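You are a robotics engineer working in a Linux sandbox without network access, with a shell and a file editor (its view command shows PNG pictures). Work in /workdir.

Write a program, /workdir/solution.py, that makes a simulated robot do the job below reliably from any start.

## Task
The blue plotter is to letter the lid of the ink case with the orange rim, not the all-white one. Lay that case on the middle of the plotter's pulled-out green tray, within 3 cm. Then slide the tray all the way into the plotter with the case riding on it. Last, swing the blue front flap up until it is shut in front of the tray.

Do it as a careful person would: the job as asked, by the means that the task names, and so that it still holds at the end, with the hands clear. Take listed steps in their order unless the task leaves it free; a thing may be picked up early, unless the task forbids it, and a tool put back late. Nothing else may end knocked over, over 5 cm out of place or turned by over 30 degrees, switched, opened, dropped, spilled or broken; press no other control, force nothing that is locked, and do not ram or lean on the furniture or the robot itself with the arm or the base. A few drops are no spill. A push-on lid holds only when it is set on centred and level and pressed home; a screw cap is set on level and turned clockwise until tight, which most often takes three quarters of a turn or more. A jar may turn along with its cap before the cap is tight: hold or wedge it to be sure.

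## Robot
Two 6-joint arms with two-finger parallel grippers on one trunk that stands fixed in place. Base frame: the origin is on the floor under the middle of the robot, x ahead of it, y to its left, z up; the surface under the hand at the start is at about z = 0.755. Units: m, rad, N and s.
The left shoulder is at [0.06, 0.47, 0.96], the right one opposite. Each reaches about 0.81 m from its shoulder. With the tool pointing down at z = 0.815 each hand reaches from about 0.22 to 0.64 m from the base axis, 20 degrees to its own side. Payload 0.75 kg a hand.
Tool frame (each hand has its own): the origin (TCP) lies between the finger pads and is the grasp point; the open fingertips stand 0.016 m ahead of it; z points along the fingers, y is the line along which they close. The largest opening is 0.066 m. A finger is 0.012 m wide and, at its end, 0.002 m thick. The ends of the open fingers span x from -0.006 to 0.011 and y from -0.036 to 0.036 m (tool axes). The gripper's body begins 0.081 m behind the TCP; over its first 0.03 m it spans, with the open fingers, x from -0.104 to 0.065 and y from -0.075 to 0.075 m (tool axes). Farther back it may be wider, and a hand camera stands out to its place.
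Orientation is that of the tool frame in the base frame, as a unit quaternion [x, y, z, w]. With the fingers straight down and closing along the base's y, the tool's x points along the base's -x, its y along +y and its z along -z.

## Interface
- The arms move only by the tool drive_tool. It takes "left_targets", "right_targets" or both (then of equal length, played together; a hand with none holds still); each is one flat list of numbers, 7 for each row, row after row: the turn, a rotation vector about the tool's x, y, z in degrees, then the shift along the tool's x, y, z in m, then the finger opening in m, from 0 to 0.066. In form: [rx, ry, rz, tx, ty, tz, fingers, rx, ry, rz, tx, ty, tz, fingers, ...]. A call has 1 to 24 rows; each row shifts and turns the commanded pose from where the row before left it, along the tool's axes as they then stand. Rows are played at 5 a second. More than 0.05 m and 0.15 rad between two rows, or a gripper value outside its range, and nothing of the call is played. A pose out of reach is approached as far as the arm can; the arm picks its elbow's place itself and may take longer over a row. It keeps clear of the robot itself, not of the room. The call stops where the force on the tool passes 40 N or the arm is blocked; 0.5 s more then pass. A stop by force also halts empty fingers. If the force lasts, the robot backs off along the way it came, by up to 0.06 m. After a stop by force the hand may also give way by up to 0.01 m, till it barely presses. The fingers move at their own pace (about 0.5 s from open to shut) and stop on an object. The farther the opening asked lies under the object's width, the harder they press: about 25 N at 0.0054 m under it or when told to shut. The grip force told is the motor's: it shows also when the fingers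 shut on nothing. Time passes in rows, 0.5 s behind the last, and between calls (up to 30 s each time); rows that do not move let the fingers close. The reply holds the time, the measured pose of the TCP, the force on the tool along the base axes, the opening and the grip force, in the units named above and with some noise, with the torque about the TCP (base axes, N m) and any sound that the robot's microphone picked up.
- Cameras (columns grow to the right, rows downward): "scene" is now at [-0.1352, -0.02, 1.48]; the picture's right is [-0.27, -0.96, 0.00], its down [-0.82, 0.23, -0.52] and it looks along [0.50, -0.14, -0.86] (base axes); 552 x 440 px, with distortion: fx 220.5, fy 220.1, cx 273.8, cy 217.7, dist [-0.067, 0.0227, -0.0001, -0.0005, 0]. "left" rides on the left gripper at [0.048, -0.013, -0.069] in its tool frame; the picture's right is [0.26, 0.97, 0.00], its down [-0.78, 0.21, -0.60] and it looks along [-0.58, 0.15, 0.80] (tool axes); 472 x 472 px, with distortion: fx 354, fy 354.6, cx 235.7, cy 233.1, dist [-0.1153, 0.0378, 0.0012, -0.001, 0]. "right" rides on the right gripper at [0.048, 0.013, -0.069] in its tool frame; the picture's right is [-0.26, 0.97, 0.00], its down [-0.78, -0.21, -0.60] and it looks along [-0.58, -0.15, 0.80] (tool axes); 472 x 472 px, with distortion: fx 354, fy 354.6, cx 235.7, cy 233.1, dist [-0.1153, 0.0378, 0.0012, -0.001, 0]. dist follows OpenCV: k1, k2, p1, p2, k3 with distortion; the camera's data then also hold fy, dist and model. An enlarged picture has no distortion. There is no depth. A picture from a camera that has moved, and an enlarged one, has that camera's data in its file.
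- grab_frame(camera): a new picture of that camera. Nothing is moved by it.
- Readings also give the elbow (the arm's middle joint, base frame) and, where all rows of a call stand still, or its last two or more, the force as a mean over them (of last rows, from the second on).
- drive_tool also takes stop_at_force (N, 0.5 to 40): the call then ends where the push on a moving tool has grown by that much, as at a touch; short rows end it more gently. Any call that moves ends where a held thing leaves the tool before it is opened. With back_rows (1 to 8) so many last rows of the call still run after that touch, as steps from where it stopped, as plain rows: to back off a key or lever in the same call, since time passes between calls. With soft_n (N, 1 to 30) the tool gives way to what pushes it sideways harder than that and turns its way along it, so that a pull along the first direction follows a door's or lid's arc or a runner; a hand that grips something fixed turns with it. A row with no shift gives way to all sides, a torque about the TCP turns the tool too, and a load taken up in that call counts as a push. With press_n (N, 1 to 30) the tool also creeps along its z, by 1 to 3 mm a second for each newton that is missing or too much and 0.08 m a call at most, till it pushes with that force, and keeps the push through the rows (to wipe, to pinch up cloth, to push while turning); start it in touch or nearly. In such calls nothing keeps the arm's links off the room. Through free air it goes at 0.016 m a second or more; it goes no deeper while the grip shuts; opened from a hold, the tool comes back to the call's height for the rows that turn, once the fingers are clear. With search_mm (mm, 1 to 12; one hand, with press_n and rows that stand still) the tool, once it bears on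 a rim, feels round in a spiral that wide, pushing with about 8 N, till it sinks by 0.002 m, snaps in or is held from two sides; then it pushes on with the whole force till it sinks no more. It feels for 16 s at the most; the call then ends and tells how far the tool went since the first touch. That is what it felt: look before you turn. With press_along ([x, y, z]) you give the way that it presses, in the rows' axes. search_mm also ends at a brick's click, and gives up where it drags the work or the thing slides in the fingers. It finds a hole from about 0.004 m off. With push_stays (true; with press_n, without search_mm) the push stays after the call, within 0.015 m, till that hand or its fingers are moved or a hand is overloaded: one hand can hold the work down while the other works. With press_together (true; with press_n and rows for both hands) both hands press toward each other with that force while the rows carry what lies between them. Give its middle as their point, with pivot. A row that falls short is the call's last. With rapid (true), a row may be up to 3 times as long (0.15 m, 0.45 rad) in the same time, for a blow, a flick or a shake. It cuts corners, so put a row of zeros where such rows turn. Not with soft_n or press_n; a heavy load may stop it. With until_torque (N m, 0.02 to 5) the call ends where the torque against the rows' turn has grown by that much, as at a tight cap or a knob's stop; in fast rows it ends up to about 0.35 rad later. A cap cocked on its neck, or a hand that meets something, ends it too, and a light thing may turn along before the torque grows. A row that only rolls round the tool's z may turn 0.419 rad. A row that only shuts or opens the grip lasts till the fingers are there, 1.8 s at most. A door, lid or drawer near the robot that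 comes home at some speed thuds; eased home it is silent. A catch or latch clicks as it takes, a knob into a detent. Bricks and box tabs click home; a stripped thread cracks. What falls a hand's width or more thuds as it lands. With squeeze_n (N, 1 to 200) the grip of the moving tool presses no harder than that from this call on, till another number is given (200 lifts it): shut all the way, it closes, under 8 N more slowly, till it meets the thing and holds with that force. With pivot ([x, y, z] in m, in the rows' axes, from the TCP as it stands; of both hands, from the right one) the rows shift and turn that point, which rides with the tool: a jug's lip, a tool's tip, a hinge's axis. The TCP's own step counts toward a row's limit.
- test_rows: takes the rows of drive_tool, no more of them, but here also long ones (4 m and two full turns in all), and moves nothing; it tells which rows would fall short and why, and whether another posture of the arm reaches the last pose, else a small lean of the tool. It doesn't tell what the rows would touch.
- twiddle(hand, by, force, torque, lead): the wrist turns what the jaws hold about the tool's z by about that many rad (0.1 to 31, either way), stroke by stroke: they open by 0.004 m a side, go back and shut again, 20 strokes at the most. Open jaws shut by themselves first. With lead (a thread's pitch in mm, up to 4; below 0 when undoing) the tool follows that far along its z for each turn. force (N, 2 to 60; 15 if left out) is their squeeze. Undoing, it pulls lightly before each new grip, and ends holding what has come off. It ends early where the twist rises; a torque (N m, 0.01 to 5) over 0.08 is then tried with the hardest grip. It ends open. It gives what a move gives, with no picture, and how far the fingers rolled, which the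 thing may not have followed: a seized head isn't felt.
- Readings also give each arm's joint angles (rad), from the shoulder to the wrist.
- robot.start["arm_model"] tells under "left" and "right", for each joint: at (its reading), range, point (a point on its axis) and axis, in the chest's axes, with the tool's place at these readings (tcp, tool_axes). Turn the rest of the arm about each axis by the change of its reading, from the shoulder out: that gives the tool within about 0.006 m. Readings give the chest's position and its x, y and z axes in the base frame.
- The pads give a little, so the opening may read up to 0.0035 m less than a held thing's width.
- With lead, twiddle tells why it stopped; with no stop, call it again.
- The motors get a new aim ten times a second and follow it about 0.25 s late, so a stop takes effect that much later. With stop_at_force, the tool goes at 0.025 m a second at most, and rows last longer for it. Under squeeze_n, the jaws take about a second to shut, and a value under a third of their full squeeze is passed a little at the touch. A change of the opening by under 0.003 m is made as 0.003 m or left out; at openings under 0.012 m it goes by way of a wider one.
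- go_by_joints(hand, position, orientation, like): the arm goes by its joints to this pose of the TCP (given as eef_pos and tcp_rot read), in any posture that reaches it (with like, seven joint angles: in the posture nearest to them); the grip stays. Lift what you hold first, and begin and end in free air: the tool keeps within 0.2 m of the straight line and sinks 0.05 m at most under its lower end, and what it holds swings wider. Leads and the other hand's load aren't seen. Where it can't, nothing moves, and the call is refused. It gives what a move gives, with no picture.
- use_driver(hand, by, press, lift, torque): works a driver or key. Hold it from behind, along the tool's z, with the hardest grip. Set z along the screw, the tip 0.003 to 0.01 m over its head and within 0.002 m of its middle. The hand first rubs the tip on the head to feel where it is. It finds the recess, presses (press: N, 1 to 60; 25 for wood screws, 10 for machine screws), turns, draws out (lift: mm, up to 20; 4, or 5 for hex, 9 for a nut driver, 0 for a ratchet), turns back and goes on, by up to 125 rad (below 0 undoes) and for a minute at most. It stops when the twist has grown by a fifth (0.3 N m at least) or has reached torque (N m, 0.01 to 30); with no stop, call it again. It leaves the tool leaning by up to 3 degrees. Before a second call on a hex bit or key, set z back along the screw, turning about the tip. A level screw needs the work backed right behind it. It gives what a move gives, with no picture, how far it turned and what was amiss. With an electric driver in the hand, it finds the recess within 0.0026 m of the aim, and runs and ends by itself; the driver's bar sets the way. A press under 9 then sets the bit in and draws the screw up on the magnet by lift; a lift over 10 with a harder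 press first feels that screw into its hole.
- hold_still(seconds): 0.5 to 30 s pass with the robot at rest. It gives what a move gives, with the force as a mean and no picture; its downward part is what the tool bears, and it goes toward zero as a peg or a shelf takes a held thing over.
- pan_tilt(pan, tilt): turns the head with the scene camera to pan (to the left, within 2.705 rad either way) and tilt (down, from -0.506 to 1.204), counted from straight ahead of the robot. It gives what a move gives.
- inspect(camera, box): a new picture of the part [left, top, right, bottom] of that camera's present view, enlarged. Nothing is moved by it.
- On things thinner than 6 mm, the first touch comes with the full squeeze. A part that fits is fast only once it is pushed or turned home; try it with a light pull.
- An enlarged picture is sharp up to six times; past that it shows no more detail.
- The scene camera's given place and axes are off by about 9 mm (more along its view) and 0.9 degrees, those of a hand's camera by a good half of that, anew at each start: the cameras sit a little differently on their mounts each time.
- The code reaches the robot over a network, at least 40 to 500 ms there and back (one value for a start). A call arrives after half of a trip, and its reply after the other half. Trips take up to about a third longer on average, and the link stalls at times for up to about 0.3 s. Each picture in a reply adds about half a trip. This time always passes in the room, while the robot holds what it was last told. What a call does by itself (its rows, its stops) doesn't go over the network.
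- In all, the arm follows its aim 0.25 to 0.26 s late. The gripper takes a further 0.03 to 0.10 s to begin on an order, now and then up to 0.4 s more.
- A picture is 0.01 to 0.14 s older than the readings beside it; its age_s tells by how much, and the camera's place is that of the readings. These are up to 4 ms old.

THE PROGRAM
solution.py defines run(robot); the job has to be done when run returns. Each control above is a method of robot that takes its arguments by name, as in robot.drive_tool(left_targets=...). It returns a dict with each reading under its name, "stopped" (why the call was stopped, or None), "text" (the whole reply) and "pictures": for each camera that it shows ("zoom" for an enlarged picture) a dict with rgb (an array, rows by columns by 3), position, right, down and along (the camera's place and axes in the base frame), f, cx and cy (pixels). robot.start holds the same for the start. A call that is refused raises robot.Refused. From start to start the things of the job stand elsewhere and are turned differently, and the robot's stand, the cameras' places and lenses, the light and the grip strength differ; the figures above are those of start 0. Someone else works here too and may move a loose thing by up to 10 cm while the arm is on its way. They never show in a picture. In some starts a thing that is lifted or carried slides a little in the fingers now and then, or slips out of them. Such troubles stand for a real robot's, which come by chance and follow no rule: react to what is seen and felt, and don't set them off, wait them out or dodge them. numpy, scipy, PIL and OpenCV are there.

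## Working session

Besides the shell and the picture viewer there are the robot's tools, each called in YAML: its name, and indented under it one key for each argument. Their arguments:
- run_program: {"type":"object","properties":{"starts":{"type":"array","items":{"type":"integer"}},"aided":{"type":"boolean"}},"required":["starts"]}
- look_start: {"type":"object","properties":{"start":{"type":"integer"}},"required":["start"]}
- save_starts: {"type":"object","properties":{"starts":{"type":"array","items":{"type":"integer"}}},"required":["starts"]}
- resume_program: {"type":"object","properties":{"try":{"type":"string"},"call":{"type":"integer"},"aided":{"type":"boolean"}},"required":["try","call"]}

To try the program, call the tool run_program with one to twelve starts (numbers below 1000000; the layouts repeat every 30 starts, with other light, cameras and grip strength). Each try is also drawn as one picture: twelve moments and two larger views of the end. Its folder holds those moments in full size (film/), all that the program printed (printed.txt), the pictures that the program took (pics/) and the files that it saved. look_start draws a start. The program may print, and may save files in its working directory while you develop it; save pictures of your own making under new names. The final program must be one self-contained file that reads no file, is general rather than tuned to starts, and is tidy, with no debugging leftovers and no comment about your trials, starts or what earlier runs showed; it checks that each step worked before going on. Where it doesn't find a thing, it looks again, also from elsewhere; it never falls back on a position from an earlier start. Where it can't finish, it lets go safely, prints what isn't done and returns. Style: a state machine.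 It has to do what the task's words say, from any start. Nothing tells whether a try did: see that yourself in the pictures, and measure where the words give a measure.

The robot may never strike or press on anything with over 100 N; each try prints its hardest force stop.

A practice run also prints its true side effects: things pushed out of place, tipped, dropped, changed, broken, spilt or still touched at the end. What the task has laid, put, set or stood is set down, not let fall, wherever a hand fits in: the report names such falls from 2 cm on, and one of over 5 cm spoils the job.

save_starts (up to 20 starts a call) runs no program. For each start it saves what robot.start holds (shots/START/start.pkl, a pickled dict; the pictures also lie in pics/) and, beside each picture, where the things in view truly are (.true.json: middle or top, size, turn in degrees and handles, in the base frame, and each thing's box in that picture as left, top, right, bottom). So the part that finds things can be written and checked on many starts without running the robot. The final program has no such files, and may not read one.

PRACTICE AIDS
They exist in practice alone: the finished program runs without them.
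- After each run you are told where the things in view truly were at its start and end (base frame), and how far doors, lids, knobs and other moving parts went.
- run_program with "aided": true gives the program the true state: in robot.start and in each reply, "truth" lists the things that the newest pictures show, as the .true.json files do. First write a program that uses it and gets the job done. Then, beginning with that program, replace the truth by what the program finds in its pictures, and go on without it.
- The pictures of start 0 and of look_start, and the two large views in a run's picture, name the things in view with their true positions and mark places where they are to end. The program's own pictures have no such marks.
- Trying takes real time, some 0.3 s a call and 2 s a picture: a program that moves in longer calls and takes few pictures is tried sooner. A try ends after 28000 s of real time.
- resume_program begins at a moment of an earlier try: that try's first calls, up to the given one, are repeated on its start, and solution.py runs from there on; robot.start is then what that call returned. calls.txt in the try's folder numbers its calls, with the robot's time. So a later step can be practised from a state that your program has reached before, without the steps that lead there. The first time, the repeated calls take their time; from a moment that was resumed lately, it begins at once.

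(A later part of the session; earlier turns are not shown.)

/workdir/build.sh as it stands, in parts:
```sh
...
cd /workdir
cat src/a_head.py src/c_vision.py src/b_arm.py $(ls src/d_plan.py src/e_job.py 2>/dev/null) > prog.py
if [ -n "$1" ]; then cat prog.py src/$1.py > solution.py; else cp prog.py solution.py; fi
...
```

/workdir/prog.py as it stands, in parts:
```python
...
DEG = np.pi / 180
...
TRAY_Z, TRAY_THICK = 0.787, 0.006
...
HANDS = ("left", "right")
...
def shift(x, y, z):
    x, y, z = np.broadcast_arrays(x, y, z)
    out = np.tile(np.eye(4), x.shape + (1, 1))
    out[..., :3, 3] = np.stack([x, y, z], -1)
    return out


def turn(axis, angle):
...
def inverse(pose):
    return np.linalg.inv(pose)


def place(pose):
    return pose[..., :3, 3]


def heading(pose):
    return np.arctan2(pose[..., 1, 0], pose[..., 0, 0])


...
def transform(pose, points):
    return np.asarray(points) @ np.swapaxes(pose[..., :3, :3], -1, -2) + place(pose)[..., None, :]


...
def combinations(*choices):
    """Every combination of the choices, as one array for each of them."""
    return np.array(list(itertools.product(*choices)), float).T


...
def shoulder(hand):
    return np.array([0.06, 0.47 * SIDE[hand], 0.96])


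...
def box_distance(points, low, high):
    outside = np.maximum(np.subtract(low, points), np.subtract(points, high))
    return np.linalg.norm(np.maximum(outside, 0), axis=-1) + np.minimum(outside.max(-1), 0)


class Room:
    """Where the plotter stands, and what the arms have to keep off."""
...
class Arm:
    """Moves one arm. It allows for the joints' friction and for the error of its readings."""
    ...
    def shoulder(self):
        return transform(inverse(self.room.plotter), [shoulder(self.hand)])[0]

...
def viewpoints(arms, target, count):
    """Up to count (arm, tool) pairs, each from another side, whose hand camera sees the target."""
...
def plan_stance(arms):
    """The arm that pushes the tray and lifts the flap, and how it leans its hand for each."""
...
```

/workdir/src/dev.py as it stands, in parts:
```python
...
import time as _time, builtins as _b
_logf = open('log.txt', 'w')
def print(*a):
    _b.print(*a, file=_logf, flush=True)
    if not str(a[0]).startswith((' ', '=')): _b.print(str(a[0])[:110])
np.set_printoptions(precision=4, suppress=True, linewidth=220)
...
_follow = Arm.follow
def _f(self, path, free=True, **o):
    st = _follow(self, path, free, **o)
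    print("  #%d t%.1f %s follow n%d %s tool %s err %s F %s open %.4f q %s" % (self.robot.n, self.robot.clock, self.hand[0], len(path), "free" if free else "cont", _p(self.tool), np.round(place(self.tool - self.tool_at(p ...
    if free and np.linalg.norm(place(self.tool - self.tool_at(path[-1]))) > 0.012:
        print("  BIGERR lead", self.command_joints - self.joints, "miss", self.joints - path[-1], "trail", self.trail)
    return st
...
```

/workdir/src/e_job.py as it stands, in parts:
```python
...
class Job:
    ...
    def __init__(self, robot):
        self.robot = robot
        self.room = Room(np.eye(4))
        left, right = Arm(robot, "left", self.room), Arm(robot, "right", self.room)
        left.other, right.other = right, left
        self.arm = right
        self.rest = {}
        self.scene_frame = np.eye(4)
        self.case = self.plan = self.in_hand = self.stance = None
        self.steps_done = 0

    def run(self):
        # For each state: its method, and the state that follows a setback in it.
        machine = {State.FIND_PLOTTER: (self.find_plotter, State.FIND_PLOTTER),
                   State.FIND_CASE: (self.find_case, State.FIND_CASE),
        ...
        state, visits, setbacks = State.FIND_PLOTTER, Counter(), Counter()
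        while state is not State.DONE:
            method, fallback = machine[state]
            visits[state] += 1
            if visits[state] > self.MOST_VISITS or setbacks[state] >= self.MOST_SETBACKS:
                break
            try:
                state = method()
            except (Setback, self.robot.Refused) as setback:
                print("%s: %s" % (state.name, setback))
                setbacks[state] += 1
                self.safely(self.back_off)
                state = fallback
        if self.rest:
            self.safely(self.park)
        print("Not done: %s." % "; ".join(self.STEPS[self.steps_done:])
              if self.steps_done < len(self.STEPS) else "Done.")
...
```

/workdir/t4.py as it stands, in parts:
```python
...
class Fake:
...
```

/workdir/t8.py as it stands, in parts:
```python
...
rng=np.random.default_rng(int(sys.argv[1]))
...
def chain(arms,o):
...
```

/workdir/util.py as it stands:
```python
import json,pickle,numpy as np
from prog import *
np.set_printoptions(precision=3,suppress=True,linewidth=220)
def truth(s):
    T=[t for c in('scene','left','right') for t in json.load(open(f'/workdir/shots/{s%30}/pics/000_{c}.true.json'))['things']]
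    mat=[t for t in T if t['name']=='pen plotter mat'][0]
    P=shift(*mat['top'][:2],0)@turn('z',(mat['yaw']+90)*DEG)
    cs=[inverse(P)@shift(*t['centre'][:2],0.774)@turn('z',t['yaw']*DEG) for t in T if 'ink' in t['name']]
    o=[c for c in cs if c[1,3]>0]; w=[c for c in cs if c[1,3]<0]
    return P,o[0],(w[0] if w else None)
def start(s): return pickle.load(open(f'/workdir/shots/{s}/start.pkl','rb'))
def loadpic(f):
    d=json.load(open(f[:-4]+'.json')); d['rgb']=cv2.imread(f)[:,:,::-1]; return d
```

View /workdir/runs/016_start64/film.png

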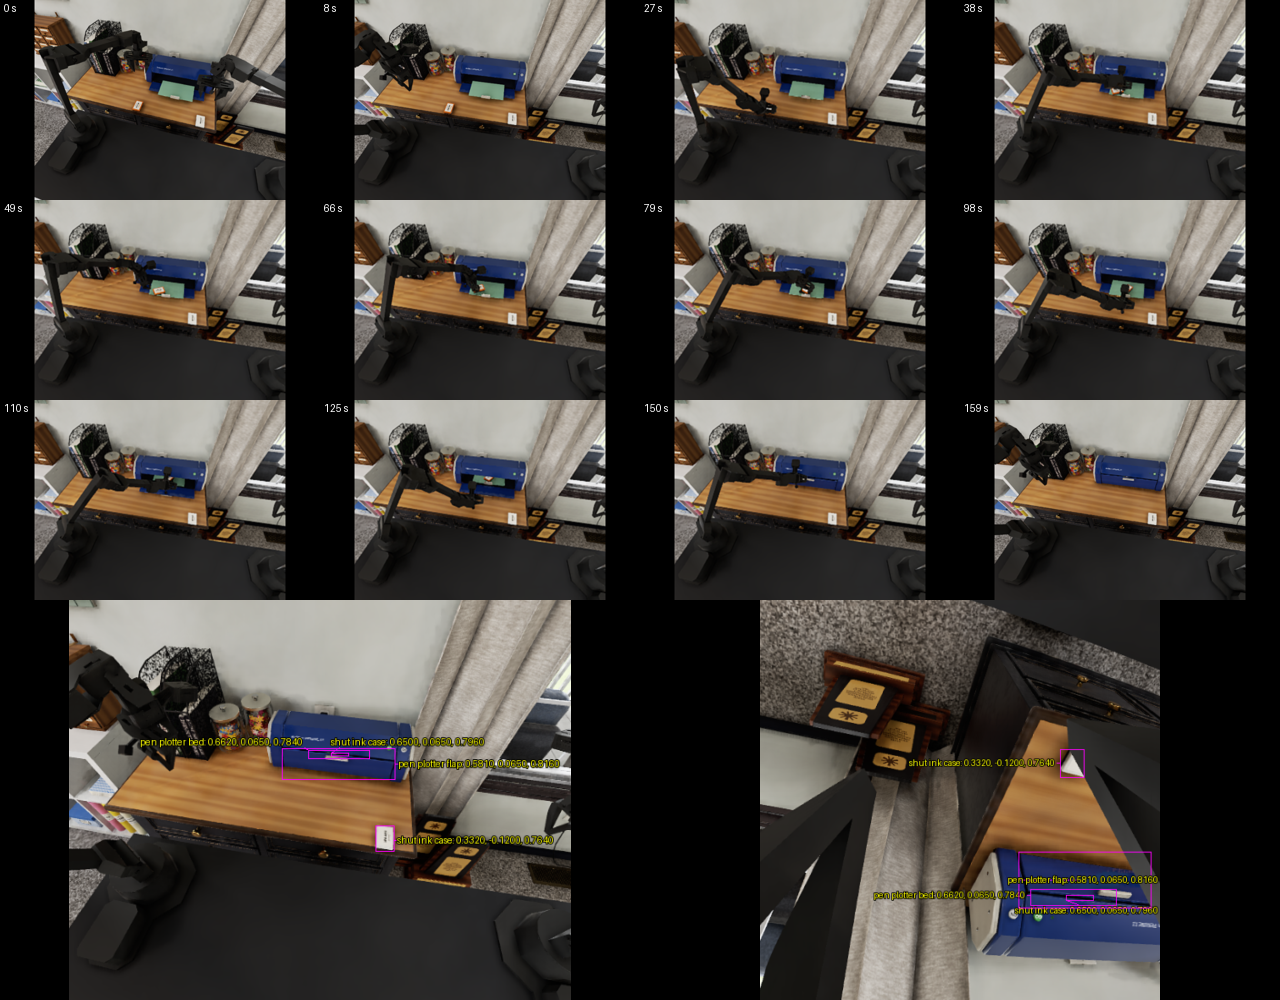

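```bash
cd /workdir && cat > t13.py <<'EOF'
from t4 import *
import collections
d=collections.defaultdict(list)
for s in range(30):
    P,o,w=truth(s)
    b=inverse(P)
    d[(round(float(np.degrees(heading(P)))),round(float(b[0,3]),3),round(float(b[1,3]),3))].append((s,np.round(place(o)[:2],2).tolist(),None if w is None else np.round(place(w)[:2],2).tolist()))
for k in sorted(d): print(k,d[k])
EOF
python3 t13.py
```

```text
(-90, -0.73, -0.265) [(16, [-0.08, 0.18], None)]
(-90, -0.53, -0.465) [(19, [-0.2, 0.22], [-0.2, -0.18])]
(-90, -0.48, -0.515) [(25, [-0.15, 0.22], [-0.15, -0.18])]
(-90, -0.43, -0.565) [(23, [-0.11, 0.16], [-0.12, -0.24])]
(-45, -0.88, -0.015) [(10, [-0.19, 0.17], [-0.12, -0.24])]
(-45, -0.83, 0.035) [(28, [-0.12, 0.16], [-0.12, -0.24]), (29, [-0.12, 0.16], [-0.12, -0.24])]
(-45, -0.63, -0.165) [(24, [-0.12, 0.2], [-0.12, -0.21])]
(-45, -0.48, -0.315) [(5, [-0.19, 0.22], [-0.19, -0.18]), (6, [-0.17, 0.23], [-0.16, -0.18]), (9, [-0.2, 0.24], [-0.19, -0.18]), (11, [-0.16, 0.16], [-0.12, -0.24]), (20, [-0.12, 0.17], [-0.12, -0.23]), (26, [-0.13, 0.19], [-0.2, -0.18])]
(0, -0.53, -0.065) [(4, [-0.19, 0.22], [-0.2, -0.18]), (7, [-0.13, 0.2], [-0.21, -0.18])]
(0, -0.53, 0.035) [(12, [-0.11, 0.2], [-0.08, -0.18])]
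(0, -0.48, -0.015) [(14, [-0.09, 0.22], [-0.09, -0.18])]
(0, -0.48, 0.035) [(1, [-0.19, 0.3], [-0.12, -0.15])]
(0, -0.48, 0.085) [(0, [-0.14, 0.15], [-0.19, -0.18]), (8, [-0.12, 0.16], [-0.12, -0.24]), (18, [-0.21, 0.17], [-0.12, -0.23])]
(0, -0.48, 0.585) [(3, [-0.18, 0.19], None)]
(0, -0.43, -0.015) [(21, [-0.09, 0.22], [-0.09, -0.18])]
(0, -0.43, 0.035) [(15, [-0.12, 0.23], [-0.19, -0.18]), (22, [-0.17, 0.2], [-0.09, -0.18])]
(0, -0.43, 0.335) [(27, [-0.16, 0.25], [-0.17, -0.18])]
(45, -0.83, 0.035) [(17, [-0.15, 0.21], [-0.2, -0.18])]
(45, -0.78, -0.415) [(2, [-0.12, 0.19], [-0.12, -0.21])]
(45, -0.78, -0.115) [(13, [-0.18, 0.24], None)]
```

```bash
cd /workdir && cat > t14.py <<'EOF'
from t8 import *
def sh(P): return [transform(inverse(P),[shoulder(h)])[0] for h in HANDS]
if sys.argv[2]=='known':
  seen=set()
  for s in range(30):
    P,o,w=truth(s); S=sh(P)
    print(s,round(np.degrees(heading(P))),[np.round(x[:2],2).tolist() for x in S],'tray %.2f in %.2f case %.2f'%tuple(min(np.linalg.norm((x-p)[:2]) for x in S) for p in (np.zeros(3),np.array([0.06,0,0]),place(o))))
EOF
python3 t14.py 0 known
```

```text
0 0 [[-0.42, 0.55], [-0.42, -0.38]] tray 0.57 in 0.62 case 0.49
1 0 [[-0.42, 0.5], [-0.42, -0.43]] tray 0.60 in 0.65 case 0.31
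2 45 [[-0.41, -0.13], [-1.07, -0.79]] tray 0.42 in 0.48 case 0.42
3 0 [[-0.42, 1.06], [-0.42, 0.12]] tray 0.44 in 0.49 case 0.25
4 0 [[-0.47, 0.4], [-0.47, -0.53]] tray 0.62 in 0.67 case 0.34
5 -45 [[-0.77, 0.06], [-0.11, -0.6]] tray 0.61 in 0.63 case 0.60
6 -45 [[-0.77, 0.06], [-0.11, -0.6]] tray 0.61 in 0.63 case 0.62
7 0 [[-0.47, 0.4], [-0.47, -0.53]] tray 0.62 in 0.67 case 0.40
8 0 [[-0.42, 0.55], [-0.42, -0.38]] tray 0.57 in 0.62 case 0.50
9 -45 [[-0.77, 0.06], [-0.11, -0.6]] tray 0.61 in 0.63 case 0.60
10 -45 [[-1.17, 0.36], [-0.51, -0.3]] tray 0.59 in 0.64 case 0.57
11 -45 [[-0.77, 0.06], [-0.11, -0.6]] tray 0.61 in 0.63 case 0.62
12 0 [[-0.47, 0.5], [-0.47, -0.43]] tray 0.64 in 0.69 case 0.47
13 45 [[-0.41, 0.17], [-1.07, -0.49]] tray 0.44 in 0.50 case 0.23
14 0 [[-0.42, 0.45], [-0.42, -0.48]] tray 0.62 in 0.66 case 0.41
15 0 [[-0.37, 0.5], [-0.37, -0.43]] tray 0.57 in 0.61 case 0.37
16 -90 [[-1.2, -0.2], [-0.26, -0.2]] tray 0.33 in 0.38 case 0.43
17 45 [[-0.46, 0.33], [-1.12, -0.34]] tray 0.56 in 0.61 case 0.33
18 0 [[-0.42, 0.55], [-0.42, -0.38]] tray 0.57 in 0.62 case 0.44
19 -90 [[-1.0, -0.4], [-0.06, -0.4]] tray 0.41 in 0.42 case 0.64
20 -45 [[-0.77, 0.06], [-0.11, -0.6]] tray 0.61 in 0.63 case 0.66
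21 0 [[-0.37, 0.45], [-0.37, -0.48]] tray 0.59 in 0.63 case 0.37
22 0 [[-0.37, 0.5], [-0.37, -0.43]] tray 0.57 in 0.61 case 0.36
23 -90 [[-0.9, -0.5], [0.04, -0.5]] tray 0.51 in 0.51 case 0.68
24 -45 [[-0.92, 0.21], [-0.26, -0.45]] tray 0.52 in 0.55 case 0.66
25 -90 [[-0.95, -0.45], [-0.01, -0.46]] tray 0.46 in 0.46 case 0.69
26 -45 [[-0.77, 0.06], [-0.11, -0.6]] tray 0.61 in 0.63 case 0.66
27 0 [[-0.37, 0.8], [-0.37, -0.13]] tray 0.39 in 0.45 case 0.44
28 -45 [[-1.12, 0.41], [-0.46, -0.25]] tray 0.52 in 0.57 case 0.53
29 -45 [[-1.12, 0.41], [-0.46, -0.25]] tray 0.52 in 0.57 case 0.53
```

```bash
cd /workdir && cat > t14.py <<'EOF'
from t8 import *
def sh(P): return [transform(inverse(P),[shoulder(h)])[0] for h in HANDS]
cases=[truth(s)[1:] for s in range(30)]
stands=[]
for hd in (-90,-45,0,45,90):
    for bx in np.arange(-0.98,-0.37,0.05):
        for by in np.arange(-0.715,0.8,0.05):
            P=inverse(shift(bx,by,0)@turn('z',-hd*DEG)); S=sh(P)
            d=min(np.linalg.norm(x[:2]) for x in S)
            plat=transform(inverse(P),combinations(np.linspace(-0.26,0.17,6),np.linspace(-0.5,0.5,15),[0]).T)
            if not 0.32<d<0.65: continue
            if (box_distance(plat[:,:2],(-0.2,-0.22),(0.3,0.76))<0).any(): continue
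            if any(box_distance(x[:2],(-0.24,-0.29),(0.3,0.76))<0.02 for x in S): continue
            stands.append((hd,bx,by,P))
print(len(stands))
st=start(0); bad=0; N=int(sys.argv[2])
for k in rng.permutation(len(stands))[:N]:
    hd,bx,by,P=stands[k]; S=sh(P)
    ok=[c for c in cases if min(np.linalg.norm((x-place(c[0]))[:2]) for x in S)<0.70]
    if not ok: continue
    o,w=ok[rng.integers(len(ok))]
    room=Room(P); room.white_case=w
    arms=[Arm(Fake(st),h,room) for h in HANDS]; arms[0].other,arms[1].other=arms[1],arms[0]
    out,good=chain(arms,o); sn=plan_stance(arms); vp=len(viewpoints(arms,(0,0,TRAY_Z),3))
    vps=0 if sn is None else len(viewpoints([sn.arm],(0,0,TRAY_Z),3))
    if not good or sn is None or not vp or not vps:
        bad+=1; print(hd,'%.2f %.2f'%(bx,by),[np.round(x[:2],2).tolist() for x in S],np.round(place(o)[:2],2),round(np.degrees(heading(o))),out,'stance',sn is not None,'vp',vp,vps,flush=True)
print('bad',bad,'of',N)
EOF
(timeout 560 python3 t14.py 1 150 > o1.txt &  timeout 560 python3 t14.py 2 150 > o2.txt; wait); cat o1.txt o2.txt
```

```text
718
90 -0.78 -0.16 [[-0.31, -0.22], [-1.25, -0.22]] [-0.2   0.24] 1 ['l0.4'] stance False vp 3 0
90 -0.78 -0.21 [[-0.31, -0.27], [-1.25, -0.27]] [-0.13  0.2 ] -90 ['l0.2'] stance False vp 3 0
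0 -0.38 0.19 [[-0.32, 0.66], [-0.32, -0.28]] [-0.19  0.22] -1 ['r0.6'] stance False vp 3 0
-90 -0.78 0.19 [[-1.25, 0.25], [-0.31, 0.25]] [-0.15  0.22] 92 ['r-drag4.1', 'r0.1'] stance False vp 3 0
0 -0.38 0.14 [[-0.32, 0.61], [-0.32, -0.33]] [-0.16  0.16] 92 ['l-drag3.7', 'r0.4'] stance False vp 3 0
0 -0.38 -0.46 [[-0.32, 0.01], [-0.32, -0.93]] [-0.12  0.2 ] 180 ['l0.5'] stance False vp 3 0
bad 6 of 150
718
0 -0.38 -0.21 [[-0.32, 0.26], [-0.32, -0.68]] [-0.2   0.24] 1 ['NONE'] stance False vp 3 0
0 -0.38 -0.06 [[-0.32, 0.41], [-0.32, -0.53]] [-0.19  0.22] -1 ['l0.3'] stance False vp 3 0
90 -0.73 -0.46 [[-0.26, -0.52], [-1.2, -0.52]] [-0.12  0.16] 180 ['l-drag5.5', 'l0.5'] stance False vp 3 0
0 -0.38 0.19 [[-0.32, 0.66], [-0.32, -0.28]] [-0.17  0.2 ] -89 ['l-drag3.7', 'r0.5'] stance False vp 3 0
0 -0.38 0.39 [[-0.32, 0.86], [-0.32, -0.08]] [-0.17  0.23] 178 ['r0.7'] stance False vp 3 0
90 -0.78 -0.06 [[-0.31, -0.12], [-1.25, -0.12]] [-0.14  0.15] 90 ['l-drag3.7', 'l0.2'] stance False vp 3 0
bad 6 of 150
```

```bash
cd /workdir && python3 - <<'EOF'
import glob,re,numpy as np
Z=[];A=[]
for d in sorted(glob.glob('runs/01[1-9]_*')):
    try: L=open(d+'/log.txt').read().splitlines()
    except: continue
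    for i,l in enumerate(L):
        m=re.search(r'follow n(\d+) free tool \((.*?)\) err \[(.*?)\]',l)
        if not m or 'STOP' in L[i-1]: continue
        e=np.array(m.group(3).split(),float); p=np.array(m.group(2).split(),float)
        A.append(np.r_[e,p[2]])
        if int(m.group(1))>4 and any(x.startswith('== check_hold') for x in L[i+1:i+3]): Z.append(e)
Z=np.array(Z);A=np.array(A)
print(len(Z),np.percentile(Z[:,2],[0,2,10,50,90,100]),np.abs(Z[:,:2]).max())
print(len(A),np.percentile(A[:,2],[0,0.5,2,10,50,90,99,100]))
B=A[A[:,2]<-10]; print(np.round(B,2))
EOF
```

```text
66 [-13.9  -10.09  -4.75  -1.25   3.55   8.1 ] 6.1
1671 [-31.4  -17.56 -13.02  -4.6    0.     3.4    7.46  11.5 ]
[[  1.1   -9.1  -14.     0.85]
 [  1.9   -2.9  -11.7    0.79]
 [ -1.2    9.7  -13.6    0.92]
 [ -4.2    1.8  -17.7    0.84]
 [  0.4   -2.9  -12.9    0.78]
 [ -2.1    6.8  -13.1    0.92]
 [ -4.     2.8  -14.1    0.83]
 [  3.2   -1.8  -12.4    0.79]
 [ -2.3   -3.3  -14.4    0.78]
 [ -4.9    5.2  -13.7    0.92]
 [ -5.     1.7  -16.1    0.83]
 [ -1.9   -3.2  -13.3    0.78]
 [  0.6   -2.8  -11.4    0.79]
 [ -3.6   -5.6  -14.8    0.78]
 [ -0.5    1.5  -10.1    0.95]
 [ -0.9    1.3  -12.1    0.96]
 [ -0.6   -3.   -13.9    0.78]
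 [ -3.7    3.4  -13.5    0.92]
 [ -6.2    3.6  -18.3    0.82]
 [ -3.5   -2.7  -10.6    0.78]
 [  2.6   -5.8  -14.3    0.78]
 [  1.8   -1.2  -17.7    0.78]
 [ -0.1   -4.1  -10.4    0.78]
 [  1.6   -4.5  -17.2    0.78]
 [  0.8   -4.7  -14.3    0.78]
 [ -2.4   -7.2  -12.4    0.78]
 [ -1.1    0.2  -12.8    0.97]
 [ -3.5   -4.7  -14.4    0.78]
 [ -4.8   -3.   -12.2    0.78]
 [  1.9   -2.1  -11.     0.79]
 [ -0.1   -5.9  -11.3    0.85]
 [ -0.1   -4.7  -16.9    0.78]
 [  1.1   -3.6  -10.7    0.78]
 [ -0.1   -3.7  -10.9    0.79]
 [  2.5   -4.7  -13.8    0.78]
 [ -2.4    0.2  -11.9    0.92]
 [ -6.     0.9  -16.1    0.83]
 [ -6.1    1.4  -10.3    0.78]
 [  0.1   -0.5  -18.1    0.94]
 [ -0.2   -5.5  -11.1    0.81]
 [ -0.9   -1.4  -17.7    0.93]
 [  4.1   -6.8  -10.7    0.96]
 [ -2.9    6.3  -19.2    0.94]
 [  1.    -3.   -10.3    0.81]
 [ -0.9   -0.9  -11.8    0.94]
 [ -0.    -3.8  -10.6    0.82]
 [ -3.9    0.3  -12.     0.94]
 [ -0.2   -4.7  -11.3    0.82]
 [  1.3  -19.3  -31.4    0.94]
 [ -5.7  -13.5  -18.6    0.95]
 [ 11.3  -10.4  -25.9    0.78]
 [  1.2   -3.5  -17.3    0.78]
 [ -0.5   -3.4  -12.7    0.78]
 [ -1.1    1.2  -11.1    0.94]
 [  2.9   -4.5  -12.9    0.82]
 [ -1.5    2.2  -12.9    0.92]
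 [ -1.4    3.   -12.4    0.84]
 [  0.5    0.6  -10.8    0.78]
 [ -2.5   -3.9  -12.2    0.78]
 [ -3.3    4.3  -13.1    0.92]
 [ -4.1    2.9  -14.3    0.83]
 [  2.5   -0.6  -12.8    0.79]
 [ -0.9   -2.2  -12.2    0.92]
 [ -5.4    0.6  -16.1    0.83]
 [ -3.    -0.6  -10.8    0.83]
 [ -1.1   -5.8  -16.4    0.8 ]
 [ -1.6   -3.6  -10.9    0.81]
 [  0.6   -5.5  -16.8    0.78]
 [  1.2   -0.8  -13.6    0.84]]
```

```bash
cd /workdir && python3 - <<'EOF'
def sub(path, old, new):
    s = open(path).read()
    assert s.count(old) == 1, (path, old, s.count(old))
    open(path, 'w').write(s.replace(old, new))
sub('src/dev.py', '''    st = _follow(self, path, free, **o)
''', '''    q0 = self.joints.copy(); c0 = self.command_joints.copy()
    st = _follow(self, path, free, **o)
    _trailf.write(_json.dumps(dict(hand=self.hand, free=free, stop=bool(st), q0=q0.tolist(), c0=c0.tolist(), path=np.asarray(path).tolist(), q=self.joints.tolist(), c=self.command_joints.tolist(), grip=self.opening)) + "\\n"); _trailf.flush()
''')
sub('src/dev.py', "_logf = open('log.txt', 'w')\n", "_logf = open('log.txt', 'w')\nimport json as _json\n_trailf = open('trail.txt', 'w')\n")
sub('src/e_job.py', "self.case = self.plan = self.in_hand = self.stance = None", "self.scene = self.case = self.plan = self.in_hand = self.stance = None")
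sub('src/e_job.py', '''        self.steps_done = 0

    def run''', '''        self.steps_done = 0
        # A fit that fails on a degenerate picture counts as a setback too.
        self.faults = (Setback, robot.Refused, ValueError, cv2.error)

    def run''')
s=open('src/e_job.py').read().replace("except (Setback, self.robot.Refused) as setback", "except self.faults as setback"); open('src/e_job.py','w').write(s)
EOF
./build.sh dev
```

```text
(no output)
```

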